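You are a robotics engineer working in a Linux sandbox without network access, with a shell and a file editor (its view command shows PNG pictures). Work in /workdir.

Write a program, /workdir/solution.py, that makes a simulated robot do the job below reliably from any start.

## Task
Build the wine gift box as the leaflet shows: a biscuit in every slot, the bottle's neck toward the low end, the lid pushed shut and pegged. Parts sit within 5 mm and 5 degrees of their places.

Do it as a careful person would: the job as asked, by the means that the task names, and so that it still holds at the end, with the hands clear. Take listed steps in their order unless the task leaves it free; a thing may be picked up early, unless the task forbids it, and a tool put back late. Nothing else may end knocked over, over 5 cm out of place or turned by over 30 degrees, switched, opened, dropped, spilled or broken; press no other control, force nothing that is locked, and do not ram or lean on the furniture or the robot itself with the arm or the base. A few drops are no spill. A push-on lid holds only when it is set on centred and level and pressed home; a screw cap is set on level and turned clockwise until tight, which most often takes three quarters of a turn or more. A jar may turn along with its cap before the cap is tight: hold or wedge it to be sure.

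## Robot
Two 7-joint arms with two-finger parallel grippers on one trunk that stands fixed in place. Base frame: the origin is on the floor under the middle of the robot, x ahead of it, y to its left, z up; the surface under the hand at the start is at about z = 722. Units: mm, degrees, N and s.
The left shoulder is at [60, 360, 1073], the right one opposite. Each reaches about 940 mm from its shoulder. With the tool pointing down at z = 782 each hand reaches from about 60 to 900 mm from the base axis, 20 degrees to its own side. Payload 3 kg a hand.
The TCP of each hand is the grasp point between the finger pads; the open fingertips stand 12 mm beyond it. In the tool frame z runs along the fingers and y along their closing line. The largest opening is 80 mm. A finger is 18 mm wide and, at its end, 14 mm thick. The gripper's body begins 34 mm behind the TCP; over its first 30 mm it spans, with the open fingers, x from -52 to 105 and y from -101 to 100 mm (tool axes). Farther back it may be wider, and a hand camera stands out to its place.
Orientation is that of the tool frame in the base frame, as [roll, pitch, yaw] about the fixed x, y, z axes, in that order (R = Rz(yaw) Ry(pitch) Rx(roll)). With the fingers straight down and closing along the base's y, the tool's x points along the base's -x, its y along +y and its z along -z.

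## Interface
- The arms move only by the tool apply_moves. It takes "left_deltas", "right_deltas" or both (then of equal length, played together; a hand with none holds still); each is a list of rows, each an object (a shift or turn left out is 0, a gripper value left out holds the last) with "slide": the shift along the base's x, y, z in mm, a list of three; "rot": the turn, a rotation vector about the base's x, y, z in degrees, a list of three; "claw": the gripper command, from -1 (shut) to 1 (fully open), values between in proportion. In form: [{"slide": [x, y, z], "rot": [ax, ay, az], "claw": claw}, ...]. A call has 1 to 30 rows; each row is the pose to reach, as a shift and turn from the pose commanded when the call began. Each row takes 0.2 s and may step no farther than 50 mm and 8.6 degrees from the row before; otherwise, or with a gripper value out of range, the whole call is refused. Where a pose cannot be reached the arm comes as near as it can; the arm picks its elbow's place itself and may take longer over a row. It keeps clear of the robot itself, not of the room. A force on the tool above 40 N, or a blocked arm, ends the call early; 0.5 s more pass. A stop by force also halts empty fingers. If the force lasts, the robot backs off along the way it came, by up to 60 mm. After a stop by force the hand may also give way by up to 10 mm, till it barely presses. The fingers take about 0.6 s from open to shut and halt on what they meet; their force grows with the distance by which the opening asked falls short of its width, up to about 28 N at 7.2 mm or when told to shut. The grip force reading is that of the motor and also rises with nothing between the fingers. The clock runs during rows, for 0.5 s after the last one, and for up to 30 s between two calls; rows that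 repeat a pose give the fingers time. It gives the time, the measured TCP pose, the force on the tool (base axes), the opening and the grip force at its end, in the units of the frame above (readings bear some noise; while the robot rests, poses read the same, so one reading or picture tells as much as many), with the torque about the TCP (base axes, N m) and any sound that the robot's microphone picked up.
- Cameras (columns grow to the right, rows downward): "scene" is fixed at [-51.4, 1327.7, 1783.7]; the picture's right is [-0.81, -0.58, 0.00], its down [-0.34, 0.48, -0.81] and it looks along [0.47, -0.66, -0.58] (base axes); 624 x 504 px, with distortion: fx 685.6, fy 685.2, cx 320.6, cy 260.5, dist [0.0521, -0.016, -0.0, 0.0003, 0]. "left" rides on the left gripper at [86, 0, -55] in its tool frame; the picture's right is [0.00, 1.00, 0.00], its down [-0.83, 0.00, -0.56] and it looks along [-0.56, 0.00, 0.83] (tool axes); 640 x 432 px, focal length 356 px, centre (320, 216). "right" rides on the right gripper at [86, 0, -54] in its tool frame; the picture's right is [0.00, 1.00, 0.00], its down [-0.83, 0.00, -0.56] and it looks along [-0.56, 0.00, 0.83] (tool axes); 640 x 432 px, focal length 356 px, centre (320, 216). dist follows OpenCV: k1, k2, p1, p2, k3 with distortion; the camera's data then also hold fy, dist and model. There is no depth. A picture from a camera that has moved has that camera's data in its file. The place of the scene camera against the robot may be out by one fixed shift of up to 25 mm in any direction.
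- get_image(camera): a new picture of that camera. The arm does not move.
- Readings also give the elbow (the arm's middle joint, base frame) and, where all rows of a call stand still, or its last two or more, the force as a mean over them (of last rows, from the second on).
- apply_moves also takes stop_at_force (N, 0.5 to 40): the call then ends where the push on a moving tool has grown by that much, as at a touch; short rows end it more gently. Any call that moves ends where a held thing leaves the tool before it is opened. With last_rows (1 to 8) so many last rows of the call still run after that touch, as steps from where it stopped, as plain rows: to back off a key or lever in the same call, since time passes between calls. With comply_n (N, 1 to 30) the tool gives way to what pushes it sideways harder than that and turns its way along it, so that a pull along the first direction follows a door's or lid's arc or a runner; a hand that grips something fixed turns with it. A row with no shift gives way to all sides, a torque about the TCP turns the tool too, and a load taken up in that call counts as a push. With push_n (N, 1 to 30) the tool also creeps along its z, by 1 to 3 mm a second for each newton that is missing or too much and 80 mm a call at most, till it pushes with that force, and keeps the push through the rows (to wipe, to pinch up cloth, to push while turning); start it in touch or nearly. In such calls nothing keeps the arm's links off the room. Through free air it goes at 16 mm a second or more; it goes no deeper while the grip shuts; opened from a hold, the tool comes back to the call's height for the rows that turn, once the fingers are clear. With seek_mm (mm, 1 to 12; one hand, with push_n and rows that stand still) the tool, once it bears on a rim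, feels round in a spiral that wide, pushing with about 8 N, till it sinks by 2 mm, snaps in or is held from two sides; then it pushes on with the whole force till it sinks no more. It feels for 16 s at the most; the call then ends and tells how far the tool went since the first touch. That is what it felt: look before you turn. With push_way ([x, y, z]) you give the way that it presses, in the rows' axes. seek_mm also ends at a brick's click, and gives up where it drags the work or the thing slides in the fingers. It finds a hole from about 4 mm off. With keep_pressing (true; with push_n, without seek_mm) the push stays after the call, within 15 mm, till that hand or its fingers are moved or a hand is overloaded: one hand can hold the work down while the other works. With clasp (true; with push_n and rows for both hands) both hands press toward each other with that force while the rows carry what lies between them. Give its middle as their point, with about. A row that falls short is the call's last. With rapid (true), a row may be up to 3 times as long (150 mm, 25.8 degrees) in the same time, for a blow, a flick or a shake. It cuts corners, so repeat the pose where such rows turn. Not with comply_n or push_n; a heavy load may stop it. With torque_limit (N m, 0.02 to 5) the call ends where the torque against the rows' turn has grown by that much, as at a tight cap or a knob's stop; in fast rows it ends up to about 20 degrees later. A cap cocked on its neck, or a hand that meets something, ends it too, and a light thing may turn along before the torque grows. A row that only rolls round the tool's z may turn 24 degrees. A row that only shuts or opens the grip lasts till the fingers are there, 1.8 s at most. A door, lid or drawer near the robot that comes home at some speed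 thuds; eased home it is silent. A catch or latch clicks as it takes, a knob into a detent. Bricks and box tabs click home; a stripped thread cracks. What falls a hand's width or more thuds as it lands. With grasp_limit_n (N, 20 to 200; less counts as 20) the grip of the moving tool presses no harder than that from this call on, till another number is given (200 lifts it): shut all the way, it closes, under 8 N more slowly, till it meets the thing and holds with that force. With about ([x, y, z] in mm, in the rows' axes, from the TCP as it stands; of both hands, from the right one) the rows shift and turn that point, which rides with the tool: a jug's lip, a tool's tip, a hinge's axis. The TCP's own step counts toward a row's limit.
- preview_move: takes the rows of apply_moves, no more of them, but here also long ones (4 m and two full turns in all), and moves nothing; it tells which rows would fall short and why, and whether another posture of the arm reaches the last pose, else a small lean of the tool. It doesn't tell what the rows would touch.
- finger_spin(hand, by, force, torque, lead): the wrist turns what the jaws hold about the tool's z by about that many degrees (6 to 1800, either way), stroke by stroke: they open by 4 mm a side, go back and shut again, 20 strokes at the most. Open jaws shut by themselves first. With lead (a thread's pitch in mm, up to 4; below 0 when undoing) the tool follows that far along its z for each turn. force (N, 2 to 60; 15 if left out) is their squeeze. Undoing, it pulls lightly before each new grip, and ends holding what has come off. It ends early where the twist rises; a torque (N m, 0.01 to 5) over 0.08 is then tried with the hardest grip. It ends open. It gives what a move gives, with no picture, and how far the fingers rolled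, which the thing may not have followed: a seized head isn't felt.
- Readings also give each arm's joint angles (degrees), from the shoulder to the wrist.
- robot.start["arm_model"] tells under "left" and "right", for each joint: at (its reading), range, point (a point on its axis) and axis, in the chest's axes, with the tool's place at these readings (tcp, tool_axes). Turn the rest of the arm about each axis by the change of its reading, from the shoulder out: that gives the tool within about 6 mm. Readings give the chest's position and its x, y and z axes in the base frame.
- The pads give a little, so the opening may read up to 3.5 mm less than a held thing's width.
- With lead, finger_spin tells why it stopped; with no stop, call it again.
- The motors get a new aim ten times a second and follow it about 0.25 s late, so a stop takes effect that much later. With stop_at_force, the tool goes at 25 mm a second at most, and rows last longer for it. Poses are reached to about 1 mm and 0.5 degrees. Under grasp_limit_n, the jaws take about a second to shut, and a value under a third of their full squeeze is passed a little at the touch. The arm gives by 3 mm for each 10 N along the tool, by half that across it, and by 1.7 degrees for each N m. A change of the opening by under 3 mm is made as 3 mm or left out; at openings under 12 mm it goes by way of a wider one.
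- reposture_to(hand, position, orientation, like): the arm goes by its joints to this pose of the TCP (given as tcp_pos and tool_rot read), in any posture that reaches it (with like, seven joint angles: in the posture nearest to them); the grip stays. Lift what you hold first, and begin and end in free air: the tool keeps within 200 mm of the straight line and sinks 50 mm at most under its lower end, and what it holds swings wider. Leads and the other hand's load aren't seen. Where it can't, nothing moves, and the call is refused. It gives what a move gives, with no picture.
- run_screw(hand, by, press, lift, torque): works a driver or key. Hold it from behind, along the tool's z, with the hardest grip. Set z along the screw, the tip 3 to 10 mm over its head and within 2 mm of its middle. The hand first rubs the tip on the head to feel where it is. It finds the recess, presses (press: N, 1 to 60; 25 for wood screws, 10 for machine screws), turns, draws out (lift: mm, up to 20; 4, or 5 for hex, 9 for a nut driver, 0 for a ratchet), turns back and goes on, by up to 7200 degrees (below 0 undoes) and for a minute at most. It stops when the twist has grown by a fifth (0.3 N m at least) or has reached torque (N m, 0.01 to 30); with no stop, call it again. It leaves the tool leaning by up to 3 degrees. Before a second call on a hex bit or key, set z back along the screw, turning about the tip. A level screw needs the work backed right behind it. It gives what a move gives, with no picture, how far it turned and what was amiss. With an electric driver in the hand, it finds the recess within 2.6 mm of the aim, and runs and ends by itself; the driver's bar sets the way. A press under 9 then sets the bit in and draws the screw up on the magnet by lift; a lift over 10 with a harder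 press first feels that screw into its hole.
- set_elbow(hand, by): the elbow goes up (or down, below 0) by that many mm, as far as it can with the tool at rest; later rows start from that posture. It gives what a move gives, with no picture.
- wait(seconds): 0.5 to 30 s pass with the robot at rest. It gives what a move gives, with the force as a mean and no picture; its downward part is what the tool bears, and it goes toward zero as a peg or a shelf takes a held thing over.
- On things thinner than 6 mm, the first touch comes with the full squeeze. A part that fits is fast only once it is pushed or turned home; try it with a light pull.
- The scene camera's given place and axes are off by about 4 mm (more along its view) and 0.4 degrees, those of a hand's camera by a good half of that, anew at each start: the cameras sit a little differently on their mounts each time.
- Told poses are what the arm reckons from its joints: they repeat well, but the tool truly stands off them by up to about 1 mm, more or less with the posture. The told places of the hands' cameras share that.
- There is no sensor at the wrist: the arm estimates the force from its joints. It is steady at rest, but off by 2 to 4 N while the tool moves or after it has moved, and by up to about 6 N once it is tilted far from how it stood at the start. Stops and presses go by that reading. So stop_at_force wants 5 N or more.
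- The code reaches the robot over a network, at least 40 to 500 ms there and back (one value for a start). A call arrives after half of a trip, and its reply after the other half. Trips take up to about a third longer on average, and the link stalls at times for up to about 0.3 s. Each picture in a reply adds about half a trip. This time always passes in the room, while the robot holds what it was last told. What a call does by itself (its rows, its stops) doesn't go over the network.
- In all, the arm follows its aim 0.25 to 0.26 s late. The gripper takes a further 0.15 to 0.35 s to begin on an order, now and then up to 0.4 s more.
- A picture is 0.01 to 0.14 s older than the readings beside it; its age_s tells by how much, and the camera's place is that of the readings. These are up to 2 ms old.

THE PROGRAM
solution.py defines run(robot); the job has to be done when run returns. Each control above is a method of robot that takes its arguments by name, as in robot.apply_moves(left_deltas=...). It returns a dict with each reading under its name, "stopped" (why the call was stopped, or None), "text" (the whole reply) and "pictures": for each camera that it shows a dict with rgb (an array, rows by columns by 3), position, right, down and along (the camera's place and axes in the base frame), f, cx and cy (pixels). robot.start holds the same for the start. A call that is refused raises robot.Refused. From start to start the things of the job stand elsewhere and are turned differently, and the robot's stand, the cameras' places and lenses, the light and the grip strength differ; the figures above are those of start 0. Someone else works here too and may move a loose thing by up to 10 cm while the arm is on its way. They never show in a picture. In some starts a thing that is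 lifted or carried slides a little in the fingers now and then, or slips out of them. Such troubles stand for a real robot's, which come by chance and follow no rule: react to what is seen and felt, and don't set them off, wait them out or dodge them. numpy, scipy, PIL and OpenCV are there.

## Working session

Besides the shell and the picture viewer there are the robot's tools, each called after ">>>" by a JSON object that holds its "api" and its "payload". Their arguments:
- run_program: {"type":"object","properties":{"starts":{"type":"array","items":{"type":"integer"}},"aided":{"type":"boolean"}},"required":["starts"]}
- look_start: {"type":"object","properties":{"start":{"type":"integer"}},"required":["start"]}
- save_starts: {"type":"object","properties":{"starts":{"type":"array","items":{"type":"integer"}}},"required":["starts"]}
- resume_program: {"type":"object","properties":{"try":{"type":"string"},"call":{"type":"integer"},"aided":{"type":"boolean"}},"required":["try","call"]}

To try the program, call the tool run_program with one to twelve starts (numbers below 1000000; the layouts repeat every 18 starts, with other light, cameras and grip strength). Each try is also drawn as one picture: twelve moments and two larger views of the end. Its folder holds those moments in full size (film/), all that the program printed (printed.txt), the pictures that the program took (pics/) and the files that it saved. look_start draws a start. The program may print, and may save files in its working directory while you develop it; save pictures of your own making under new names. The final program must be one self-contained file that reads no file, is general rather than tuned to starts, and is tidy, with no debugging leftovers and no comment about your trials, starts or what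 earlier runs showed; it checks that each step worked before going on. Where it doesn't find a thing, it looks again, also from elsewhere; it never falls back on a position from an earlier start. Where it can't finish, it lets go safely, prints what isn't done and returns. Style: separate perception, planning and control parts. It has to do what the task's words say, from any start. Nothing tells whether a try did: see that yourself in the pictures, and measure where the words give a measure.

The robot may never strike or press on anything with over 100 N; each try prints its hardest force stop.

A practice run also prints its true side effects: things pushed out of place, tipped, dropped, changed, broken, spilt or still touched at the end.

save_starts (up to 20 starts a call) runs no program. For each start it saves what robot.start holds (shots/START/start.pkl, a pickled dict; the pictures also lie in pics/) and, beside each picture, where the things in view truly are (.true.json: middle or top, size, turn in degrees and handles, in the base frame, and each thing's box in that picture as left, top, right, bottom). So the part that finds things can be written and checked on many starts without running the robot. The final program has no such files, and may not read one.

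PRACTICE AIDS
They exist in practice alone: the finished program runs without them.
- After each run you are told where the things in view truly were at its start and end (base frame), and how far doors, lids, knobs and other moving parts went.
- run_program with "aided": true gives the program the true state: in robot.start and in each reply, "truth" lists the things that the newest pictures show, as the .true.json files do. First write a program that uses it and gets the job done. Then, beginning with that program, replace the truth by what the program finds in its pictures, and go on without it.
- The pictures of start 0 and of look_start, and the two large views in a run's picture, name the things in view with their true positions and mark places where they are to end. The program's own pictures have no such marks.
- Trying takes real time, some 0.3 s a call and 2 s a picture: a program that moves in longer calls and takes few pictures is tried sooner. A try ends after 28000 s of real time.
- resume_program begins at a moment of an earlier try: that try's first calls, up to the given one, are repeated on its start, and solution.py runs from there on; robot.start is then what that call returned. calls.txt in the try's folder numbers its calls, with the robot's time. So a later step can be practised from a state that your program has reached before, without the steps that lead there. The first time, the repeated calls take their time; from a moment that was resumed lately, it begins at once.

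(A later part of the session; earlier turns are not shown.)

```bash
cd /workdir; cat src/a_geometry.py src/b_shapes.py src/c_vision.py
```

```text
"""Builds the wine gift box: bottom, biscuits, sides, ends, yokes, bottle, lid and peg."""
from copy import copy
from dataclasses import dataclass
from itertools import islice, product

import cv2
import numpy as np
from scipy.ndimage import gaussian_filter, gaussian_filter1d, maximum_filter, maximum_filter1d, uniform_filter1d
from scipy.optimize import least_squares
from scipy.spatial.transform import Rotation

# ======================================================================================
# Geometry: poses are 4 x 4 matrices, in mm and degrees
# ======================================================================================

X, Y, Z = np.eye(3)
inv = np.linalg.inv
norm = np.linalg.norm


def pose(x=0.0, y=0.0, z=0.0, roll=0.0, pitch=0.0, yaw=0.0):
    frame = np.eye(4)
    frame[:3, :3] = Rotation.from_euler("xyz", [roll, pitch, yaw], degrees=True).as_matrix()
    frame[:3, 3] = x, y, z
    return frame


def nudge(step):
    """The pose for a shift and a rotation vector."""
    frame = np.eye(4)
    frame[:3, :3] = Rotation.from_rotvec(np.array(step[3:], float), degrees=True).as_matrix()
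    frame[:3, 3] = step[:3]
    return frame


def offset(origin, frame):
    """Shift and rotation vector that lead from one pose to another, in the first one's axes."""
    step = inv(origin) @ frame
    return np.r_[step[:3, 3], Rotation.from_matrix(step[:3, :3]).as_rotvec(degrees=True)]


def difference(start, goal):
    """Shift and rotation vector that lead from one pose to another, in the base's axes."""
    turn = Rotation.from_matrix(goal[:3, :3] @ start[:3, :3].T)
    return np.r_[goal[:3, 3] - start[:3, 3], turn.as_rotvec(degrees=True)]


def moved(frame, step):
    """A pose after a shift, and a turn if one is given, in the base's axes."""
    frame = frame.copy()
    frame[:3, 3] += step[:3]
    if len(step) > 3:
        frame[:3, :3] = nudge(step)[:3, :3] @ frame[:3, :3]
    return frame


def at_height(frame, z):
    return moved(frame, Z * (z - frame[2, 3]))


def place(frame, points):
    return np.asarray(points, float) @ frame[:3, :3].T + frame[:3, 3]


def unit(vectors):
    return vectors / (norm(vectors, axis=-1, keepdims=True) + 1e-12)


def heading(frame):
    return float(np.degrees(np.arctan2(frame[1, 0], frame[0, 0])))


def levelled(frame):
    return pose(*frame[:3, 3], yaw=heading(frame))


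def wrapped(angle):
    return (angle + 180.0) % 360.0 - 180.0


# ======================================================================================
# Perception: what the kit's parts look like
# ======================================================================================

BRIGHT, DARK, EITHER = 1, -1, 0


class Shape:
    """A part's visible edges, cut into short pieces, and the blocks that it fills.

    An edge row holds start, end, the normal of its face, the way into that face,
    and whether the face looks brighter or darker than what lies beside it.
    """

    def __init__(self, piece=9.0):
        self.piece = piece
        self.edges = np.zeros((0, 13))
        self.blocks = []
        self.rods = []

    def block(self, x, y, z):
        self.blocks.append((np.eye(4), *np.array([sorted(x), sorted(y), sorted(z)], float).T))

    def rod(self, start, end, radius, tone=EITHER):
        self.rods.append((np.array(start, float), np.array(end, float), radius, tone))

    def pieces(self, start, end, normal, inward, tone):
        count = max(1, round(norm(np.subtract(end, start)) / self.piece))
        cuts = np.linspace(start, end, count + 1)
        return np.c_[cuts[:-1], cuts[1:], np.tile(np.r_[normal, inward, tone], (count, 1))]

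    def line(self, start, end, normal, inward, tone):
        self.edges = np.r_[self.edges, self.pieces(start, end, normal, inward, tone)]

    def face(self, corners, normal, tone=EITHER):
        """The rim of a flat face."""
        corners = np.array(corners, float)
        following = np.roll(corners, -1, axis=0)
        sense = np.sign(np.cross(corners, following).sum(0) @ normal)
        for start, end in zip(corners, following):
            self.line(start, end, normal, sense * unit(np.cross(normal, end - start)), tone)

    def top(self, x, y, z, tone):
        self.face([(x[0], y[0], z), (x[1], y[0], z), (x[1], y[1], z), (x[0], y[1], z)], Z, tone)

    def disc(self, x, y, z, radius, tone):
        angles = np.radians(np.arange(0, 360, 30))
        self.face([(x + radius * np.cos(a), y + radius * np.sin(a), z) for a in angles], Z, tone)

    def broad_faces(self, half_profile, half_thickness):
        """Both faces of an upright plate whose profile is mirrored in x."""
        profile = [*half_profile, *((-x, z) for x, z in reversed(half_profile) if x)]
        for way in (-1, 1):
            self.face([(x, way * half_thickness, z) for x, z in profile], way * Y)

    def narrow_faces(self, x, y, z):
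        """The upright edges of a plate's two narrow faces."""
        for way in (-1, 1):
            for edge, inward in ((y[0], Y), (y[1], -Y)):
                self.line((way * x, edge, z[0]), (way * x, edge, z[1]), way * X, inward, EITHER)

    def edges_from(self, eye):
        """All edges, with the outlines that the round parts have from this point."""
        edges = [self.edges]
        for start, end, radius, tone in self.rods:
            axis = unit(end - start)
            toward = eye - start - axis * ((eye - start) @ axis)
            cosine = min(radius / (norm(toward) + 1e-9), 1.0)
            for way in (-1, 1):
                out = cosine * unit(toward) + way * np.sqrt(1 - cosine ** 2) * np.cross(axis, unit(toward))
                edges.append(self.pieces(start + radius * out, end + radius * out, unit(toward), -out, tone))
        return np.concatenate(edges)

    def hull(self, spacing=8.0):
        """Points all over the blocks' surfaces."""
        points = []
        for _, low, high in self.blocks:
            axes = [np.linspace(a, b, int(np.ceil((b - a) / spacing)) + 1) for a, b in zip(low, high)]
            grid = np.stack(np.meshgrid(*axes), -1).reshape(-1, 3)
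            points.append(grid[((grid == low) | (grid == high)).any(1)])
        return np.concatenate(points)


class Group:
    """Several posed shapes taken as one, in the frame of a given origin."""

    def __init__(self, bodies, origin):
        self.members = [(shape, inv(origin) @ frame) for shape, frame in bodies]
        self.blocks = [(frame @ own, low, high) for shape, frame in self.members for own, low, high in shape.blocks]

    def edges_from(self, eye):
        rows = []
        for shape, frame in self.members:
            edges, turn = shape.edges_from(place(inv(frame), eye)), frame[:3, :3].T
            rows.append(np.c_[place(frame, edges[:, :3]), place(frame, edges[:, 3:6]),
                              edges[:, 6:9] @ turn, edges[:, 9:12] @ turn, edges[:, 12]])
        return np.concatenate(rows)


def span(half, middle=0.0):
    return middle - half, middle + half


# The box's frame lies in the middle of the bottom's top face, with x toward the low end.
BOARD_THICKNESS, BOTTOM_THICKNESS, RACK_HEIGHT = 12.0, 18.0, 16.0
SIDE_Y, SIDE_SLOT_X, END_X, YOKE_X = 53.5, 85.0, 135.5, 72.0
RIM_Z, EAR_Z, GROOVE_Z, BISCUIT_Z = 90.0, 14.7, (74.8, 82.0), 11.5
PIN_LENGTH, PEG_LENGTH, PEG_HOLE = 15.0, 33.0, (-50.0, -100.0)


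def board_shape():
    shape = Shape(piece=16.0)
    shape.top(span(160), span(400), 0, DARK)
    shape.block(span(160), span(400), (-BOARD_THICKNESS, 0))
    shape.top(span(38, -50), span(130, 5), RACK_HEIGHT, DARK)
    shape.disc(*PEG_HOLE, RACK_HEIGHT, 3.5, DARK)
    shape.block(span(38, -50), span(130, 5), (0, RACK_HEIGHT))
    return shape


def bottom_shape():
    shape = Shape()
    shape.top(span(143), span(61), 0, BRIGHT)
    shape.block(span(143), span(61), (-BOTTOM_THICKNESS, 0))
    shape.narrow_faces(143, span(61), (-BOTTOM_THICKNESS, 0))
    for way in (-1, 1):
        shape.line((way * 143, -61, -BOTTOM_THICKNESS), (way * 143, 61, -BOTTOM_THICKNESS), way * X, Z, EITHER)
        shape.top(span(2.25, way * END_X), span(31.5), 0, DARK)
        for y in (-SIDE_Y, SIDE_Y):
            shape.top(span(31.5, way * SIDE_SLOT_X), span(2.25, y), 0, DARK)
    return shape


def biscuit_shape():
    shape = Shape()
    xs = np.linspace(-24, 24, 9)
    rim = np.c_[xs, np.zeros(9), np.sqrt(39.84 ** 2 - xs ** 2) - 28.34]
    for start, end in zip(rim, rim[1:]):
        normal = unit(np.cross(end - start, Y))
        for way in (-1, 1):
            shape.line(start + 2 * way * Y, end + 2 * way * Y, normal, -way * Y, EITHER)
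    for length, height in ((24, 3.4), (14, 8.9), (4, 11.3)):
        shape.block(span(length), span(2), span(height))
    return shape


def side_shape():
    """The trim is on the -y face."""
    shape = Shape()
    grooves = [(x + dx, y, RIM_Z) for x in (YOKE_X, -YOKE_X) for dx, y in ((5, 7.5), (5, 3.5), (-5, 3.5), (-5, 7.5))]
    shape.face([(-143, -7.5, RIM_Z), (143, -7.5, RIM_Z), (143, 7.5, RIM_Z), *grooves, (-143, 7.5, RIM_Z)], Z, BRIGHT)
    for way in (-1, 1):
        shape.line((way * 143, 7.5, 0), (way * 143, 7.5, GROOVE_Z[0]), Y, -way * X, EITHER)
        shape.line((way * 143, -7.5, 0), (way * 143, -7.5, RIM_Z), way * X, Y, BRIGHT)
        shape.line((way * 143, 7.5, 0), (way * 143, 7.5, GROOVE_Z[0]), unit(way * X - Y), -Y, EITHER)
        shape.line((way * 143, -10, 0), (way * 143, -10, RIM_Z), unit(-way * X - Y / 4), -way * X, DARK)
        for y, facing in ((-10, way), (-7.5, -way)):
            shape.line((way * 131, y, 0), (way * 131, y, 78), unit(facing * X - Y / 4), way * X, DARK)
        for edge in (-1, 1):
            x = way * YOKE_X + 4.9 * edge
            shape.line((x, 7.5, 18), (x, 7.5, 72), Y, edge * X, EITHER)
    shape.line((-131, -10, 78), (131, -10, 78), -Y, Z, DARK)
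    shape.line((-125, -7.5, 0), (125, -7.5, 0), -Y, Z, EITHER)
    shape.line((-143, 7.5, 0), (143, 7.5, 0), Y, Z, EITHER)
    shape.line((-143, 7.5, GROOVE_Z[1]), (143, 7.5, GROOVE_Z[1]), Y, Z, BRIGHT)
    shape.block(span(143), (-7.5, 3.5), (0, RIM_Z))
    shape.block(span(143), (-10, -7.5), (78, RIM_Z))
    for x in ((-143, -77), (-67, 67), (77, 143)):
        shape.block(x, (3.5, 7.5), (0, RIM_Z))
    return shape


def end_shape(height, holed):
    shape = Shape(piece=7.0)
    shape.top(span(45.5), span(7.5), height, BRIGHT)
    shape.broad_faces([(45.5, 0), (45.5, height)], 7.5)
    shape.narrow_faces(45.5, span(7.5), (0, height))
    shape.block(span(45.5), span(7.5), (0, height))
    if holed:
        shape.disc(0, 0, height, 3.75, DARK)
    return shape


def yoke_shape(height, horn, radius, floor):
    shape = Shape(piece=6.0)
    cradle = [(radius * np.sin(a), floor + radius * (1 - np.cos(a))) for a in np.radians([75, 60, 45, 30, 15, 0])]
    shape.broad_faces([(0, 0), (45.2, 0), (45.2, EAR_Z), (49.2, EAR_Z), (49.2, height), (horn, height), *cradle], 4.5)
    shape.narrow_faces(49.2, span(4.4), (EAR_Z + 2, height))
    for way in (-1, 1):
        shape.top((way * horn, way * 49.2), span(4.4), height, EITHER)
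        shape.block((way * horn, way * 49.2), span(4.4), (EAR_Z, height))
    shape.block(span(45.2), span(4.4), (0, floor))
    return shape


def bottle_shape():
    """The neck points along x."""
    shape = Shape(piece=12.0)
    shape.rod((-115, 0, 0), (22, 0, 0), 28.5)
    shape.rod((64, 0, 0), (118, 0, 0), 13.2)
    ring = np.array([(0, np.sin(a), np.cos(a)) for a in np.radians(np.arange(-60, 61, 15))])
    for x, radius, inward, tone in ((-82, 28.5, X, BRIGHT), (-11, 28.5, -X, BRIGHT), (82, 13.2, X, EITHER)):
        for start, end in zip(ring, ring[1:]):
            shape.line(x * X + radius * start, x * X + radius * end, unit(start + end), inward, tone)
    for width, height in ((20, 20), (27, 8), (8, 27)):
        shape.block((-120, 30), span(width), span(height))
    shape.block((30, 120), span(9), span(9))
    return shape


def lid_shape():
    shape = Shape(piece=10.0)
    shape.top(span(135), span(49.5), 6, BRIGHT)
    shape.disc(127.5, 0, 6, 4, DARK)
    shape.top(span(34, 45), span(8), 22, DARK)
    shape.block(span(135), span(49.5), (0, 6))
    shape.block(span(35, 45), span(9), (6, 22))
    return shape


def peg_shape():
    shape = Shape(piece=4.0)
    shape.rod((0, 0, PIN_LENGTH + 1), (0, 0, PEG_LENGTH - 3), 7.9)
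    shape.rod((0, 0, 2), (0, 0, PIN_LENGTH - 1), 2.75)
    shape.disc(0, 0, PEG_LENGTH, 6.2, EITHER)
    shape.block(span(5.5), span(5.5), (PIN_LENGTH, PEG_LENGTH))
    shape.block(span(1.9), span(1.9), (0, PIN_LENGTH))
    return shape


def hand_shape(gap, margin=0.0):
    """Fingers, body, camera and wrist in the tool's frame."""
    shape = Shape()
    for way in (-1, 1):
        for z, thickness in (((-9, 12 + margin), 14.5), ((-17, -9), 21), ((-34, -17), 26.5)):
            shape.block(span(9 + margin), (way * (gap / 2 - margin / 2), way * (gap / 2 + thickness + margin)), z)
    shape.block(span(23), span(101), (-70, -32))
    shape.block(span(32), span(101), (-115, -70))
    shape.block((-53, -23), span(18), (-85, -32))
    shape.block((55, 106), span(19), (-100, -32))
    shape.block(span(60), span(60), (-200, -115))
    return shape


def pad_shape(y):
    """The line where a finger's dark pad meets its pale body, in the tool's frame."""
    shape = Shape(piece=3.0)
    shape.line((8, y, 10.5), (8, y, -1.5), X, -np.sign(y) * Y, DARK)
    return shape


BOARD, BOTTOM, BISCUIT, SIDE = board_shape(), bottom_shape(), biscuit_shape(), side_shape()
TALL_END, LOW_END = end_shape(RIM_Z, False), end_shape(74, True)
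BODY_YOKE, NECK_YOKE = yoke_shape(39.5, 31.7, 30, 11.6), yoke_shape(54.5, 17.8, 15.3, 27.5)
BOTTLE, LID, PEG = bottle_shape(), lid_shape(), peg_shape()


# ======================================================================================
# Perception: fitting shapes to pictures
# ======================================================================================

PROFILE_STEP = 0.5


def camera_pose(picture):
    frame = np.eye(4)
    axes = np.array([picture["right"], picture["down"], picture["along"]], float).T
    frame[:3, :3] = Rotation.from_matrix(axes).as_matrix()
    frame[:3, 3] = picture["position"]
    return frame


class View:
    """A hand camera's picture, with the tool's pose, the camera's mount on it and the hands that block the sight."""

    def __init__(self, picture, tool, mount, hands):
        self.rgb = np.asarray(picture["rgb"], np.float32)
        self.focal = np.array([picture["f"], picture.get("fy", picture["f"])])
        self.centre = np.array([picture["cx"], picture["cy"]]) - 0.5
        self.lens = np.asarray(picture.get("dist", np.zeros(5)), float)
        self.tool, self.mount, self.hands = tool, mount, hands

    @property
    def camera(self):
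        return self.tool @ self.mount

    def project(self, points):
        local = place(inv(self.camera), points)
        flat = local[..., :2] / np.maximum(local[..., 2:], 1.0)
        square = np.minimum((flat ** 2).sum(-1, keepdims=True), 2.0)
        return flat * (1 + self.lens[0] * square + self.lens[1] * square ** 2) * self.focal + self.centre

    def ray(self, pixel):
        flat = (np.asarray(pixel, float) - self.centre) / self.focal
        square = flat @ flat
        flat = flat / (1 + self.lens[0] * square + self.lens[1] * square ** 2)
        return unit(self.camera[:3, :3] @ np.r_[flat, 1.0])

    def shows(self, points, border=3):
        pixels = self.project(points)
        ahead = place(inv(self.camera), points)[..., 2] > 15
        return ahead & ((pixels > border) & (pixels < np.array(self.rgb.shape[1::-1]) - border)).all(-1)

    def colours(self, pixels):
        grid = pixels.reshape(-1, pixels.shape[-2], 2).astype(np.float32)
        values = cv2.remap(self.rgb, grid, None, cv2.INTER_LINEAR, borderMode=cv2.BORDER_REPLICATE)
        return values.reshape(*pixels.shape[:-1], 3)

    def hidden(self, points, bodies):
        """Which points lie behind a hand or one of these (shape, pose) bodies."""
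        covered = np.zeros(len(points), bool)
        for shape, frame in [*bodies, *self.hands]:
            for own, low, high in shape.blocks:
                back = inv(frame @ own)
                eye = place(back, self.camera[:3, 3])
                sight = place(back, points) - eye + 1e-9
                near, far = (low + 0.3 - eye) / sight, (high - 0.3 - eye) / sight
                enters, leaves = np.minimum(near, far).max(1), np.maximum(near, far).min(1)
                covered |= (enters < leaves) & (enters < 1) & (enters > 0)
        return covered


class Probe:
    """How sharply a picture changes across each visible edge piece of a posed shape."""

    def __init__(self, view, shape, frame, others, spread):
        eye = place(inv(frame), view.camera[:3, 3])
        edges = shape.edges_from(eye)
        ends = place(frame, edges[:, :6].reshape(-1, 3))
        seen = view.shows(ends) & ~view.hidden(ends, [*others, (shape, frame)])
        facing = (unit(eye - edges[:, :3]) * edges[:, 6:9]).sum(1) > 0.2
        long_enough = norm(np.diff(view.project(ends).reshape(-1, 2, 2), axis=1)[:, 0], axis=1) > 2
        edges = edges[seen.reshape(-1, 2).all(1) & facing & long_enough]
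        self.view, self.count = view, len(edges)
        if not self.count:
            return
        self.points = (edges[:, :3] + edges[:, 3:6]) / 2
        self.pixels = view.project(place(frame, self.points))
        dots = view.project(place(frame, np.linspace(edges[:, :3], edges[:, 3:6], 11, axis=1)[:, 1:-1]))
        normals = unit(dots[:, -1] - dots[:, 0]) @ np.array([[0, 1], [-1, 0]])
        inward = view.project(place(frame, self.points + 0.2 * edges[:, 9:12])) - self.pixels
        self.normals = normals * np.sign((normals * inward).sum(1))[:, None]
        self.rates = np.stack([self.shift(frame @ nudge(0.01 * step)) / 0.01 for step in np.eye(6)], 1)
        self.reach = int(min(np.max(np.abs(self.rates) @ spread) + 5, 70))
        self.steps = np.arange(-self.reach, self.reach + 0.1, PROFILE_STEP)
        across = self.steps[None, None, :, None] * self.normals[:, None, None]
        colours = view.colours(dots[:, :, None] + across).mean(1)
        slope = gaussian_filter1d(colours, 1.4, axis=1, order=1, mode="nearest") / PROFILE_STEP
        tone, grey = edges[:, 12:], slope.mean(2)
        change = np.hypot(grey, 1.5 * norm(slope - grey[..., None], axis=2))
        self.slope = np.where(tone == EITHER, change, np.maximum(tone * grey, 0))
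        contrast = self.slope / (uniform_filter1d(colours.mean(2), 13, axis=1) + 25)
        self.strength = contrast ** 2 / (contrast ** 2 + 0.035 ** 2)

    def shift(self, frame):
        """How far each piece moves across itself in the picture when the shape takes this pose."""
        return ((self.view.project(place(frame, self.points)) - self.pixels) * self.normals).sum(1)

    def peaks(self):
        inner = self.slope[:, 1:-1]
        tops = (inner >= self.slope[:, :-2]) & (inner > self.slope[:, 2:])
        return np.pad(tops, ((0, 0), (1, 1))) * self.strength

    def scores(self, steps, cell):
        """The edge strength that the shape gathers after each of these small steps."""
        peaks = self.peaks()
        widths = np.round(norm(self.rates * cell, axis=1) / 2 / PROFILE_STEP).astype(int)
        total = np.zeros(len(steps), np.float32)
        for row, rate, width in zip(peaks, self.rates, widths):
            row = gaussian_filter1d(maximum_filter1d(row, 2 * width + 3), 1.0)
            total += np.interp(steps @ rate, self.steps, row, left=0, right=0)
        return total

    def nearest(self, window):
        """For each piece the place of the best edge within the window, and that edge's strength."""
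        merit = self.peaks() * np.exp(-0.5 * (self.steps / (0.7 * window)) ** 2) * (np.abs(self.steps) <= window)
        rows, best = np.arange(self.count), np.clip(merit.argmax(1), 1, len(self.steps) - 2)
        before, top, after = (self.slope[rows, best + k] for k in (-1, 0, 1))
        fraction = np.clip(0.5 * (before - after) / np.minimum(before - 2 * top + after, -1e-6), -1, 1)
        return self.steps[best] + fraction * PROFILE_STEP, self.strength[rows, best] * (merit.max(1) > 0)


@dataclass
class Fit:
    frame: np.ndarray
    visible: int = 0
    matched: float = 0.0
    doubt: np.ndarray = None
    marks: tuple = ()

    @property
    def support(self):
        """The share of the visible edge pieces that the picture bears out."""
        return self.matched / max(self.visible, 1)

    def good(self, support=0.5, pieces=8):
        return bool(self.support >= support and self.matched >= pieces)


def probes_of(views, shape, frame, others, spread):
    probes = [Probe(view, shape, frame, others, spread) for view in views]
    return [probe for probe in probes if probe.count]


def best_step(probes, spread, cells=40000):
    """Searches the poses within the spread, first coarsely and then finely, for the best edge score."""
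    rates = np.percentile(np.abs(np.concatenate([probe.rates for probe in probes])), 90, axis=0)
    best, extent = np.zeros(6), np.array(spread, float)
    for _ in range(2):
        grain = 0.7
        while np.prod(2 * np.round(extent * rates / grain) + 1) > cells:
            grain *= 1.15
        halves = np.round(extent * rates / grain).astype(int)
        cell = np.where(halves > 0, extent / np.maximum(halves, 1), 0)
        axes = [middle + size * np.arange(-half, half + 1) for middle, size, half in zip(best, cell, halves)]
        steps = np.stack(np.meshgrid(*axes, indexing="ij"), -1).reshape(-1, 6)
        score = sum(probe.scores(steps, cell) for probe in probes)
        score = score - 0.02 * score.max() * ((steps / (spread + 1e-6)) ** 2).sum(1)
        best = steps[score.argmax()]
        if grain < 1:
            break
        extent = np.minimum(extent, 2 * grain / (rates + 1e-6))
    return best


def fit_shape(views, shape, guess, spread, others=(), pivot=np.eye(4)):
    """Finds a shape's pose near a guess; spread bounds the shift and turn about the pivot, in its axes."""
    spread = np.array(spread, float)
    shape = Group([(shape, np.eye(4))], pivot)
    guess = guess @ pivot
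    probes = probes_of(views, shape, guess, others, spread)
    if not probes:
        return Fit(guess @ inv(pivot), doubt=spread)
    frame = guess @ nudge(best_step(probes, spread))
    prior = np.diag(1 / (0.5 * spread + 1e-4) ** 2)
    for window in (3.0, 2.0, 1.5, 1.5):
        probes = probes_of(views, shape, frame, others, np.zeros(6))
        if not probes:
            return Fit(guess @ inv(pivot), doubt=spread)
        found = [probe.nearest(window) for probe in probes]
        misses, strengths = (np.concatenate(part) for part in zip(*found))
        rates = np.concatenate([probe.rates for probe in probes])
        step = np.zeros(6)
        for _ in range(6):
            left = misses - rates @ step
            weights = strengths / (1 + (left / (0.3 * window)) ** 2) ** 2 / 0.6 ** 2
            information = rates.T @ (weights[:, None] * rates) + prior
            step = np.linalg.solve(information, rates.T @ (weights * misses) - prior @ offset(guess, frame))
        frame = frame @ nudge(step)
    marks = [(probe.view, place(pivot, probe.points), probe.pixels + miss[:, None] * probe.normals,
              probe.normals, strength) for probe, (miss, strength) in zip(probes, found)]
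    matched = (np.minimum(2 * strengths, 1) * (np.abs(left) < 1.0)).sum()
    return Fit(frame @ inv(pivot), len(misses), matched, np.sqrt(np.diag(inv(information))), marks)


def calibrate(mount, fits):
    """The camera's mount, and the pose of a level thing, that best explain its edges as seen from many sides."""
    frame = levelled(fits[0].frame)

    def unpack(values):
        return mount @ nudge(values[:6]), frame @ pose(*values[6:9], yaw=values[9])

    def misses(values):
        trial, thing = unpack(values)
        errors = [values[:3] / 10, values[3:6] / 2]
        for view, points, pixels, normals, strengths in (mark for fit in fits for mark in fit.marks):
            view.mount = trial
            errors.append(((view.project(place(thing, points)) - pixels) * normals).sum(1) * strengths)
        return np.concatenate(errors)

    return unpack(least_squares(misses, np.zeros(10), loss="soft_l1", f_scale=0.5).x)


def centred_on_fingers(view, gap):
    """The camera's mount, shifted sideways so that the fingers are where the picture shows them."""
    view = copy(view)
    view.hands = []
    fits = [fit_shape([view], pad_shape(way * (gap / 2 + 9.8)), view.tool, (0, 4, 0, 0, 0, 0)) for way in (-1, 1)]
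    shift = np.mean([offset(view.tool, fit.frame)[1] for fit in fits])
    log("   fingers", np.array([(offset(view.tool, fit.frame)[1], fit.matched) for fit in fits]).ravel())  #D
    return pose(y=-shift) @ view.mount if all(fit.good(0.7, 3) for fit in fits) else view.mount


# ======================================================================================
# Perception: searching far and wide
# ======================================================================================

DIRECTIONS = 16


def edge_maps(views, xs, ys, z):
    """For each direction, how clearly the pictures brighten that way on a level plane."""
    fine = [np.linspace(axis[0], axis[-1], 2 * len(axis) - 1) for axis in (xs, ys)]
    points = np.stack([*np.meshgrid(*fine, indexing="ij"), np.full((len(fine[0]), len(fine[1])), z)], -1)
    maps = np.zeros((DIRECTIONS, len(xs), len(ys)), np.float32)
    for view in views:
        shade = gaussian_filter(np.log(view.colours(view.project(points)).mean(-1) + 25), 0.8)
        along_x, along_y = np.gradient(shade)
        square = along_x ** 2 + along_y ** 2
        strength = view.shows(points, 8) * square / (square + 0.04 ** 2)
        angle = np.degrees(np.arctan2(along_y, along_x))
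        for k, layer in enumerate(maps):
            facing = strength * (np.abs(wrapped(angle - 360 * k / DIRECTIONS)) < 20)
            np.maximum(layer, maximum_filter(facing, 3)[::2, ::2], out=layer)
    return maps


def candidates(views, shape, middle, radius, cell, count):
    """The level poses round a point and as high as it, at any heading, where the shape's top edges fit best."""
    edges = shape.edges_from(1000 * Z)
    edges = edges[edges[:, 8] > 0.75]
    edges = edges[::len(edges) // 90 + 1]
    points, levels = (edges[:, :2] + edges[:, 3:5]) / 2, 2 * np.round((edges[:, 2] + edges[:, 5]) / 4)
    inward = np.degrees(np.arctan2(edges[:, 10], edges[:, 9]))
    extent = norm(points, axis=1).max()
    inner, border = int(radius / cell), int(extent / cell) + 2
    xs, ys = (centre + cell * np.arange(-inner - border, inner + border + 1) for centre in middle[:2])
    maps = {level: edge_maps(views, xs, ys, middle[2] + level) for level in set(levels)}
    size, found = 2 * inner + 1, []
    for yaw in np.arange(0, 360, min(6.0, np.degrees(1.3 * cell / extent))):
        cells = border + np.round(points @ pose(yaw=yaw)[:2, :2].T / cell).astype(int)
        ways = np.round((inward + yaw) * DIRECTIONS / 360).astype(int)
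        score = np.zeros((size, size), np.float32)
        for (i, j), way, level, tone in zip(cells, ways, levels, edges[:, 12]):
            bright, dark = (maps[level][(way + turn) % DIRECTIONS, i:i + size, j:j + size]
                            for turn in (0, DIRECTIONS // 2))
            score += bright if tone == BRIGHT else dark if tone == DARK else np.maximum(bright, dark)
        tops = np.argwhere((score == maximum_filter(score, 9)) & (score > 0.8 * score.max()))[:20]
        found += [(score[i, j], xs[border + i], ys[border + j], yaw) for i, j in tops]
    chosen = []
    for _, x, y, yaw in sorted(found, reverse=True):
        if len(chosen) < count and all(np.hypot(x - u, y - v) > 3 * cell or abs(wrapped(yaw - w)) > 15
                                       for u, v, w in chosen):
            chosen.append((x, y, yaw))
    return [pose(x, y, middle[2], yaw=yaw) for x, y, yaw in chosen]


def best_fit(views, shape, guesses, spread, others=(), pivot=np.eye(4)):
    fits = [fit_shape(views, shape, guess, spread, others, pivot) for guess in guesses]
    return max(fits, key=lambda fit: fit.matched * fit.support, default=Fit(np.eye(4)))


def red_spots(view, z):
    """The points at this height behind the picture's orange-red spots of about the peg's size."""
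    red, green, blue = np.moveaxis(cv2.GaussianBlur(view.rgb, (0, 0), 1.0) + 4, -1, 0)
    mask = (red > 1.45 * green) & (red > green + 25) & (red - green > 0.74 * (red - blue))
    count, labels, stats, middles = cv2.connectedComponentsWithStats(mask.astype(np.uint8))
    eye, spots = view.camera[:3, 3], []
    for label in range(1, count):
        (width, height, area), ray = stats[label, 2:], view.ray(middles[label])
        distance = (z - eye[2]) / min(ray[2], -1e-3)
        scale = distance * (ray @ view.camera[:3, 2]) ** 1.5 / view.focal[0]
        if 80 < area * scale ** 2 < 800 and max(width, height) * scale < 60 and distance < 600:
            if np.median((red / green)[labels == label]) < 3.3:
                spots.append(eye + distance * ray)
    return spots
```

```bash
cd /workdir; cat src/d_plan.py src/e_hand.py
```

```text
# ======================================================================================
# Planning: the kit, where each part belongs, and how a hand gets there
# ======================================================================================

TABLE_Z = 722.0
DOWN = pose(roll=180, yaw=180)
WRIST_YAWS = (-190.0, 100.0)
LEANS = (0, -12, 12, -25, 25, -33, 33, 42)
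SHOULDERS = {"left": np.array([60.0, 360.0, 1073.0]), "right": np.array([60.0, -360.0, 1073.0])}
ARM_LENGTH, WRIST_BEHIND, WRIST_ASIDE = 713.0, 207.0, 88.0


def tool_pose(x=0.0, y=0.0, z=0.0, yaw=0.0, lean=0.0):
    """Fingers down; at yaw 0 the camera is on the robot's side, and a positive lean raises it."""
    return pose(x, y, z, pitch=lean, yaw=yaw) @ DOWN


def tool_yaw(tool):
    """The tool's yaw, counted round the middle of the wrist's range."""
    return wrapped(heading(tool @ DOWN) - np.mean(WRIST_YAWS)) + np.mean(WRIST_YAWS)


def within_reach(arm, tool):
    """Whether the wrist is near enough to the shoulder, and within its range of turning."""
    shoulder = place(inv(tool), SHOULDERS[arm])
    stretch = np.hypot(shoulder[2] + WRIST_BEHIND, norm(shoulder[:2]) - WRIST_ASIDE)
    return stretch < ARM_LENGTH and WRIST_YAWS[0] < tool_yaw(tool) < WRIST_YAWS[1]


def leaned(grip, lean):
    """A grip turned about the pads, with the fingertips no lower than before."""
    rise = 5 * np.cos(np.radians(lean)) + 9 * abs(np.sin(np.radians(lean))) - 5
    return moved(grip @ pose(z=7, pitch=lean) @ pose(z=-7), rise * Z)


def viewpoint(mount, target, bearing, elevation, distance):
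    """The tool's pose from which its camera looks along the bearing and down at a point."""
    tool = tool_pose(yaw=bearing, lean=elevation - 61)
    sight = pose(pitch=elevation, yaw=bearing)[:3, 0]
    return moved(tool, target - distance * sight - (tool @ mount)[:3, 3])


def headroom(points, bodies, margin):
    """How high the points are over the table and over all that stands under them, or within the margin of that."""
    room = points[:, 2].min() - TABLE_Z
    for shape, frame in bodies:
        local = place(inv(frame), points)
        for _, low, high in shape.blocks:
            over = ((local[:, :2] > low[:2] - margin) & (local[:, :2] < high[:2] + margin)).all(1)
            if over.any():
                room = min(room, local[over, 2].min() - high[2])
    return room


def crossing(start, goal):
    """Poses from one to the other that keep the wrist within its range."""
    if abs(tool_yaw(goal) - tool_yaw(start)) < 150:
        return [start, goal]
    return [start, tool_pose(*(start[:3, 3] + goal[:3, 3]) / 2, (tool_yaw(start) + tool_yaw(goal)) / 2), goal]


def route(hull, start, goal, bodies, clearance=14.0):
    """Poses that lead up, across and down, so that the hull, given in the tool's frame, passes over all bodies."""
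    across = crossing(at_height(start, 0), at_height(goal, 0))
    height = 0.0
    for first, last in zip(across, across[1:]):
        step = difference(first, last)
        for share in np.linspace(0, 1, 2 + int(norm(step[:3]) / 16 + norm(step[3:]) / 5)):
            height = max(height, clearance - headroom(place(moved(first, share * step), hull), bodies, 10.0))
    path = [start, *crossing(*(at_height(end, max(height, end[2, 3])) for end in (start, goal))), goal]
    return [frame for last, frame in zip(path, path[1:]) if norm(difference(last, frame)) > 0.01] or [goal]


@dataclass(eq=False)
class Place:
    """Where a part is put. It meets a rim or slot at each gate, a height over its final one."""
    base: "Part"
    frame: np.ndarray
    gates: tuple = ()
    release: float = 0.0        # the height at which the hand can go no deeper and lets go
    watched: bool = False       # by the other hand's camera, too


@dataclass(eq=False)
class Part:
    name: str
    shape: Shape
    home: np.ndarray            # its holder, in the board's frame
    seat: Place = None
    grip: np.ndarray = None     # the tool's pose, in the part's frame
    width: float = 0.0          # between the fingers
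    turns: tuple = (0,)         # the turns about z that leave it the same
    frame: np.ndarray = None    # where it is thought to be
    seated: bool = False

    @property
    def opening(self):
        return min(self.width + (14 if self.width < 12 else 22), 80)

    @property
    def letting_go(self):
        return self.width + (10 if self.width < 40 else 2.5)

    def alike(self, frame, other):
        """The pose that the part could as well be said to have, and that is turned least from the other."""
        return min((frame @ pose(yaw=turn) for turn in self.turns), key=lambda f: norm(offset(other, f)[3:]))


class Kit:
    def __init__(self):
        both = (0, 180)
        self.board = Part("board", BOARD, pose())
        self.bottom = box = Part("bottom", BOTTOM, pose(75, 0, BOTTOM_THICKNESS, yaw=-90), turns=both)
        slots = [pose(SIDE_SLOT_X, SIDE_Y, yaw=180), pose(END_X, yaw=90), pose(SIDE_SLOT_X, -SIDE_Y),
                 pose(-SIDE_SLOT_X, SIDE_Y, yaw=180), pose(-END_X, yaw=90), pose(-SIDE_SLOT_X, -SIDE_Y, yaw=180)]
        self.biscuits = [Part(f"biscuit {k + 1}", BISCUIT, pose(-50, 34 * k - 55, 15.5), Place(box, slot, (BISCUIT_Z,)),
                              tool_pose(z=15), 4, both) for k, slot in enumerate(slots)]
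        self.sides = [Part(name, SIDE, pose(0, home), Place(box, seat, (BISCUIT_Z,), watched=True),
                           tool_pose(0, -1.25, 80), 17.5)
                      for name, home, seat in (("far side", 250.3, pose(0, SIDE_Y, yaw=180)),
                                               ("near side", 195.3, pose(0, -SIDE_Y)))]
        self.ends = [Part(name, shape, pose(75 * way, 308), Place(box, pose(END_X * way, yaw=90), (RIM_Z, BISCUIT_Z), 0, True),
                          tool_pose(z=height), 15, both)
                     for name, shape, way, height in (("tall end", TALL_END, -1, 84), ("low end", LOW_END, 1, 68))]
        self.yokes = [Part(name, shape, pose(75 * way, 365),
                           Place(box, pose(YOKE_X * way, yaw=90), (RIM_Z, RIM_Z - EAR_Z), 59.5 - height, True),
                           tool_pose(x, 0, height), 9, both)
                      for name, shape, way, x, height in (("body yoke", BODY_YOKE, -1, -33, 41),
                                                          ("neck yoke", NECK_YOKE, 1, -28, 57))]
        self.bottle = Part("bottle", BOTTLE, pose(0, -215, 35), Place(box, pose(z=40.4), (78,), 34, True),
                           tool_pose(-42, 0, 8), 57)
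        self.lid = Part("lid", LID, pose(0, -335, 14), Place(box, pose(7.7, 0, GROOVE_Z[0])), tool_pose(66, 0, 21), 18)
        self.peg = Part("peg", PEG, pose(*PEG_HOLE, RACK_HEIGHT - PIN_LENGTH),
                        Place(box, pose(END_X, 0, GROOVE_Z[0] + 6 - PIN_LENGTH, yaw=90), (PIN_LENGTH,), watched=True),
                        tool_pose(z=31), 15.8, (0, -30, 30, -60, 60, -90, 90, -120, -150, 180))
        self.peg_holder = Place(self.board, self.peg.home, (PIN_LENGTH,))
        self.parking = [Place(self.board, pose(-45, y, -BOARD_THICKNESS)) for y in (480, 550)]
        self.order = [*self.biscuits, *self.sides, *self.ends, *self.yokes, self.bottle, self.lid, self.peg]
        self.parts = [self.board, self.bottom, *self.order]

    def as_delivered(self):
        """The board with all parts in their holders, as one shape."""
        return Group([(part.shape, part.home) for part in self.parts if part is not self.peg], np.eye(4))

    def lay_out(self, board):
        for part in self.parts[:-1]:
            part.frame = board @ part.home

    def joined(self, base):
        """A part and all that is seated on it."""
        return [base] + [part for part in self.order if part.seated and part.seat.base is base]

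    def relocate(self, base, frame):
        change = frame @ inv(base.frame)
        for part in self.joined(base):
            part.frame = change @ part.frame

    def bodies(self, *without):
        return [(part.shape, part.frame) for part in self.parts if part not in without and part.frame is not None]

    def walls(self, x, z):
        """The points of the far and the near side's inner faces at this place along the box, in the box's frame."""
        return [place(inv(self.bottom.frame) @ side.frame, (x * side.seat.frame[0, 0], 7.5, z)) for side in self.sides]

    def target(self, part, where, rise=0.0):
        """The part's pose at a height over its place; between the sides it is centred on them as they stand."""
        frame = moved(where.frame, rise * Z)
        if where is part.seat and part in (*self.ends, *self.yokes):
            far, near = self.walls(frame[0, 3], np.clip(rise + EAR_Z, 0, RIM_Z))
            frame[1, 3] = (far[1] + near[1]) / 2
            if part in self.yokes:
                frame = pose((far[0] + near[0]) / 2, *frame[1:3, 3], yaw=np.degrees(np.arctan2(*(far - near)[1::-1])))
        return where.base.frame @ frame

    def height(self, part, where):
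        """How high over its place the part is, taken at the higher end of its foot."""
        reach = min(part.shape.hull()[:, 0].max(), SIDE_SLOT_X)
        return place(inv(self.target(part, where)) @ part.frame, [reach * X, -reach * X])[:, 2].max()

    def grips(self, arm, part, where, bodies):
        """All pairs of a grip and a turn at the place with which the hand touches nothing else, the best first."""
        taking, leaving = hand_shape(part.opening).hull(), hand_shape(part.letting_go).hull()
        goal = where.base.frame @ moved(where.frame, where.release * Z)

        def clear(tool, hull):
            return within_reach(arm, tool) and headroom(place(tool, hull), bodies, 1.5) > 0.8

        for lean in LEANS:
            for turn, flip in product(part.turns, (0, 180) if len(part.turns) == 1 else (0,)):
                grip = pose(yaw=turn) @ leaned(part.grip @ pose(yaw=flip), lean)
                if clear(part.frame @ grip, taking):
                    for spin in part.turns:
                        if clear(goal @ pose(yaw=spin - turn) @ grip, leaving):
                            yield grip, spin - turn

    def peg_in_the_way(self):
        """Whether the peg stands so near the bottom that it hinders the work or is shut in by the finished box."""
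        peg, box = self.peg, self.bottom.frame
        built = [(side.shape, moved(box @ side.seat.frame, self.pull())) for side in self.sides]
        beside = np.abs(place(inv(box), peg.frame[:3, 3])[:2]) - (143, 61)
        return beside.max() < 50 or not any(self.grips("left", peg, peg.seat, [(BOARD, self.board.frame), *built]))

    def pull(self):
        """The shift that brings the bottom up to the biscuit rack, where the arm reaches all its slots."""
        return self.board.frame[:3, 0] * (52.5 - place(inv(self.board.frame), self.bottom.frame[:3, 3])[0])


# ======================================================================================
# Control: one hand
# ======================================================================================

ROW_TIME, ROWS_PER_CALL = 0.2, 30
LAG_NOISE = np.array([0.8, 0.8, 1.2, 0.2, 0.2, 0.2])


class Trouble(Exception):
    """A step did not go as planned."""


class Blocked(Trouble):
    """The hand met something, or could not reach its goal."""


class Dropped(Trouble):
    """The held part left the fingers."""


class Hand:
    """Moves one hand. Its pose, tool, is the commanded one, which is steadier than the readings."""

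    def __init__(self, robot, name):
        self.robot, self.name = robot, name
        self.reading = robot.start
        self.tool = self.measured
        self.mount = inv(self.tool) @ camera_pose(robot.start["pictures"][name])
        self.load = None            # the part in the fingers
        self.hold = np.eye(4)       # its pose in the tool's frame

    @property
    def measured(self):
        return pose(*self.reading[self.name + "_tcp_pos"], *self.reading[self.name + "_tool_rot"])

    @property
    def gap(self):
        return self.reading[self.name + "_finger_gap"]

    def hull(self, gap=0.0):
        """Points on the hand and on its load, in the tool's frame."""
        points = hand_shape(max(gap, self.gap)).hull()
        return np.r_[points, place(self.hold, self.load.shape.hull())] if self.load else points

    def rows(self, frames):
        rows, turn = [], np.zeros(3)
        for frame in frames:
            shift, rot = np.split(difference(self.tool, frame), 2)
            turn = min((rot, rot - 360 * unit(rot)), key=lambda option: norm(option - turn))
            rows.append({"slide": shift.tolist(), "rot": turn.tolist()})
        return rows

    def reaches(self, goals):
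        """Whether the arm can follow these poses, with a little to spare."""
        rows = self.rows([moved(goal, 4 * X) for goal in goals])
        return "fall short" not in self.robot.preview_move(**{self.name + "_deltas": rows})["text"]

    def play(self, frames, gap=None, **options):
        """Runs one call through these poses; returns whether the hand got to the last."""
        rows = self.rows(frames)
        if gap is not None:
            rows[0]["claw"] = float(np.clip(gap / 40 - 1, -1, 1))
        self.reading = self.robot.apply_moves(**{self.name + "_deltas": rows}, **options)
        stopped, step = self.reading["stopped"], difference(self.tool, frames[-1])
        arrived = not stopped and norm(difference(frames[-1], self.measured)[:3]) < 8
        if arrived:
            self.tool = frames[-1]
        elif stopped and "row's line" in stopped and norm(step[3:]) < 0.5:
            way = unit(step[:3])
            self.tool = moved(self.tool, way * (difference(self.tool, self.measured)[:3] @ way))
        else:
            self.tool = self.measured
        trace(self, rows, options)  #D
        if self.load:
            part = self.load
            part.frame = self.tool @ self.hold
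            if self.gap < 0.4 * part.width or self.gap < part.width - 6:
                self.load = None
                raise Dropped(f"the {part.name} slipped out of the fingers")
        return arrived

    def follow(self, goals, speed=200.0, turn=40.0, rest=0, gap=None, **options):
        """Moves through the poses on straight lines; returns whether the hand got to the last."""
        path = [self.tool]
        for goal in goals:
            start = path[-1]
            step = difference(start, goal)
            count = int(np.ceil(max(norm(step[:3]) / speed, norm(step[3:]) / turn, 1e-3) / ROW_TIME))
            paces = np.r_[0.3, 0.7, np.ones(count - 2), 0.7, 0.3] if count > 2 else np.ones(count)
            path += [moved(start, share * step) for share in np.cumsum(paces) / paces.sum()]
        path += path[-1:] * rest
        return all(self.play(path[first:first + ROWS_PER_CALL], gap if first == 1 else None, **options)
                   for first in range(1, len(path), ROWS_PER_CALL))

    def move(self, *goals, **options):
        """Moves through free air."""
        if not self.follow(goals, **options):
            raise Blocked(f"the {self.name} hand was stopped: {self.reading['stopped'] or 'out of reach'}")
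        lag = difference(self.tool, self.measured)
        self.tool = moved(self.tool, lag - np.clip(lag, -LAG_NOISE, LAG_NOISE))
        if self.load:
            self.load.frame = self.tool @ self.hold

    def feel(self, shift, speed, force):
        """Moves slowly till the force is met; returns how far the hand stays short."""
        goal = moved(self.tool, shift)
        self.follow([goal], speed=speed, stop_at_force=force)
        return difference(self.measured, goal)[:3] @ unit(shift)

    def open(self, gap):
        self.load = None
        self.play([self.tool], gap)

    def close_on(self, part):
        """Shuts the fingers; returns whether they hold something as wide as the part."""
        any(self.play([self.tool], 0.0) for _ in range(3))
        self.play([self.tool] * 2)
        if -3.6 <= self.gap - part.width <= 1.5 and self.gap > 0.45 * part.width:
            self.load, self.hold = part, inv(self.tool) @ part.frame
        return self.load is part

    def picture(self):
        return self.robot.get_image(camera=self.name)["pictures"][self.name]
```

```bash
cd /workdir; cat src/f_eyes.py
```

```text
# ======================================================================================
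# Control: both arms, and looking with their cameras
# ======================================================================================

RESTS = {"left": tool_pose(480, 420, 1000), "right": tool_pose(480, -300, 1000, yaw=30)}
OVERVIEWS = [tool_pose(640, y, 1030, lean=12) for y in (450, 30, 240, -200, 680)]
CALIBRATION_VIEWS = [(0, 70, 230), (0, 56, 170), (0, 35, 200), (45, 60, 190), (85, 60, 190), (85, 80, 200),
                     (-45, 60, 190), (-90, 40, 200), (-90, 65, 190), (-150, 75, 220)]


class Arms:
    """Moves the hands over the kit and keeps what is known of the kit up to date."""

    def __init__(self, robot):
        self.left, self.right = Hand(robot, "left"), Hand(robot, "right")
        self.kit = Kit()

    def path(self, hand, start, goal, gap=0.0):
        return route(hand.hull(gap), start, goal, self.kit.bodies(hand.load))

    def travel(self, hand, goal, gap=None):
        pace = dict(speed=130, turn=25) if hand.load and hand.load.width > 17 else {}
        hand.move(*self.path(hand, hand.tool, goal, gap or 0.0), gap=gap, rest=2, **pace)

    def retire(self, hand):
        if norm(difference(hand.tool, RESTS[hand.name])) > 10:
            self.travel(hand, RESTS[hand.name])

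    def face(self, hand, target, bearing, elevation, distance):
        """Turns a camera on a point; returns whether the arm reaches so far."""
        goal = viewpoint(hand.mount, target, bearing, elevation, distance)
        goal = moved(goal, Z * max(0, 15 - headroom(place(goal, hand.hull(80)), self.kit.bodies(), 10)))
        if not (within_reach(hand.name, goal) and hand.reaches(self.path(hand, hand.tool, goal))):
            return False
        self.travel(hand, goal, gap=80)
        return True

    def look(self, hand):
        picture = hand.picture()
        keep(self, hand, picture)  #D
        hands = [(hand_shape(each.gap, margin=2), each.tool) for each in (self.left, self.right)]
        return View(picture, hand.tool, hand.mount, hands)

    def look_round(self, target, distance):
        """Pictures of a point by the left camera, from one side after another."""
        bearing = np.degrees(np.arctan2(*(target - SHOULDERS["left"])[1::-1]))
        for turn, elevations in ((0, (65, 45)), (50, (60, 45)), (-50, (60, 45)), (90, (75,)), (-90, (75,))):
            if any(self.face(self.left, target, bearing + turn, elevation, distance) for elevation in elevations):
                yield self.look(self.left)

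    def survey(self):
        """Finds the board, the bottom and the peg, and calibrates the left camera on the bottom."""
        kit, hand = self.kit, self.left
        self.retire(self.right)
        views, delivered = [], kit.as_delivered()
        for goal in OVERVIEWS:
            hand.move(at_height(hand.tool, max(hand.tool[2, 3], 1000)), goal, rest=2)
            views.append(self.look(hand))
            if len(views) > 1:
                guesses = candidates(views, delivered, (650, 150, TABLE_Z + BOARD_THICKNESS), 400, 5, 2)
                fit = best_fit(views, delivered, guesses, (10, 10, 10, 0, 0, 2))
                show("kit", fit)  #D
                if fit.good(0.45, 200):
                    break
        else:
            raise Trouble("the parts board was not found")
        kit.lay_out(fit.frame)
        if not self.refit(kit.bottom, views, (8, 8, 6, 0, 0, 3)):
            self.find(kit.bottom)
        views += self.calibrate()
        for view in views:
            view.mount = hand.mount
        bottom = kit.bottom.frame
        kit.lay_out(fit_shape(views, delivered, fit.frame, (10, 10, 10, 0, 0, 1)).frame)
        kit.bottom.frame = bottom
        log("board", v6(kit.board.frame), "bottom", v6(bottom), "mount", v6(hand.mount))  #D
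        self.find_peg(views)
        self.calibrate_right()

    def calibrate(self):
        bottom, hand = self.kit.bottom, self.left
        middle = bottom.frame[:3, 3] - 20 * X
        views = [self.look(hand) for angles in CALIBRATION_VIEWS if self.face(hand, middle, *angles)]
        for spread in ((10, 10, 10, 0.6, 0.6, 2), (2, 2, 2, 0.3, 0.3, 0.5)):
            fits = [fit_shape([view], BOTTOM, bottom.frame, spread, self.kit.bodies(bottom)) for view in views]
            fits = [fit for fit in fits if fit.good(0.6, 30)]
            if len(fits) < 5:
                raise Trouble("the bottom was not seen well enough")
            hand.mount, bottom.frame = calibrate(hand.mount, fits)
            for view in views:
                view.mount = hand.mount
        for fit in fits: show("cal", fit, bottom.frame)  #D
        return views

    def calibrate_right(self):
        """Finds the right camera's mount from a picture of the bottom."""
        hand, bottom = self.right, self.kit.bottom
        self.retire(self.left)
        for bearing, elevation in ((55, 45), (35, 55), (75, 45)):
            if self.face(hand, bottom.frame[:3, 3], bearing, elevation, 260):
                view = self.look(hand)
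                if self.register(view, bottom, 10):
                    hand.mount = view.mount
                    return self.retire(hand)
        raise Trouble("the right camera does not see the bottom")

    def refit(self, part, views, spread):
        """Fits a part, with all that is seated on it, near where it is thought to be."""
        members = self.kit.joined(part)
        whole = Group([(member.shape, member.frame) for member in members], part.frame)
        fit = fit_shape(views, whole, part.frame, spread, self.kit.bodies(*members))
        show(part.name, fit, part.frame); truth(part.name.split()[-1] if part is not self.kit.biscuits else "")  #D
        if fit.good():
            self.kit.relocate(part, fit.frame)
        return fit.good()

    def register(self, view, base, spread):
        """Corrects a view's camera so that it sees the base where that is thought to be."""
        members = self.kit.joined(base)
        whole = Group([(member.shape, member.frame) for member in members], base.frame)
        fit = fit_shape([view], whole, base.frame, (spread, spread, spread, 0.6, 0.6, 0.6), self.kit.bodies(*members))
        show("register", fit, base.frame)  #D
        if fit.good(0.4, 25):
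            view.mount = inv(view.tool) @ base.frame @ inv(fit.frame) @ view.camera
        return fit.good(0.4, 25)

    def find(self, part):
        """Looks for a part that is not where it was thought to be."""
        kit = self.kit
        self.retire(self.right)
        if part is kit.peg:
            return self.find_peg([])
        members = kit.joined(part)
        whole = Group([(member.shape, member.frame) for member in members], part.frame)
        others, views = kit.bodies(*members), []
        for view in self.look_round(part.frame[:3, 3], 330):
            views.append(view)
            guesses = [guess for guess in candidates(views, whole, part.frame[:3, 3], 140, 2.5, 16)
                       if headroom(place(guess, part.shape.hull()), others, -1) > -13]
            fit = best_fit(views, whole, guesses, (5, 5, 4, 0, 0, 3), others)
            show("find " + part.name, fit)  #D
            if len(views) > 1 and fit.good(0.6, 16):
                return kit.relocate(part, part.alike(fit.frame, part.frame))
        raise Trouble(f"the {part.name} was not found")

    def find_peg(self, views):
        """Picks the peg out by its colour, and measures it from near by."""
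        kit, hand, peg = self.kit, self.left, self.kit.peg
        height = kit.board.frame[2, 3]
        for goal in [None, *OVERVIEWS] if views else OVERVIEWS:
            if goal is not None:
                self.travel(hand, goal, gap=80)
                views = [self.look(hand)]
            spots = [spot for view in views for spot in red_spots(view, height + 24)
                     if not view.hidden(spot[None], [(BOTTLE, kit.bottle.frame)])[0]]
            while spots:
                spot = max(spots, key=lambda one: sum(norm(one - other) < 20 for other in spots))
                middle = np.median([other for other in spots if norm(spot - other) < 20], axis=0)
                spots = [other for other in spots if norm(spot - other) >= 20]
                near = list(islice(self.look_round(middle, 170), 2))
                guesses = [pose(*seen[:2], z) for z in (height, TABLE_Z) for view in near
                           for seen in red_spots(view, z + 24) if norm(seen - middle) < 40]
                fit = best_fit(near, PEG, guesses, (5, 5, 4, 0, 0, 0), kit.bodies(peg))
                show("peg", fit); truth("peg")  #D
                if fit.good(0.55, 12):
                    peg.frame = fit.frame
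                    return
        raise Trouble("the peg was not found")
```

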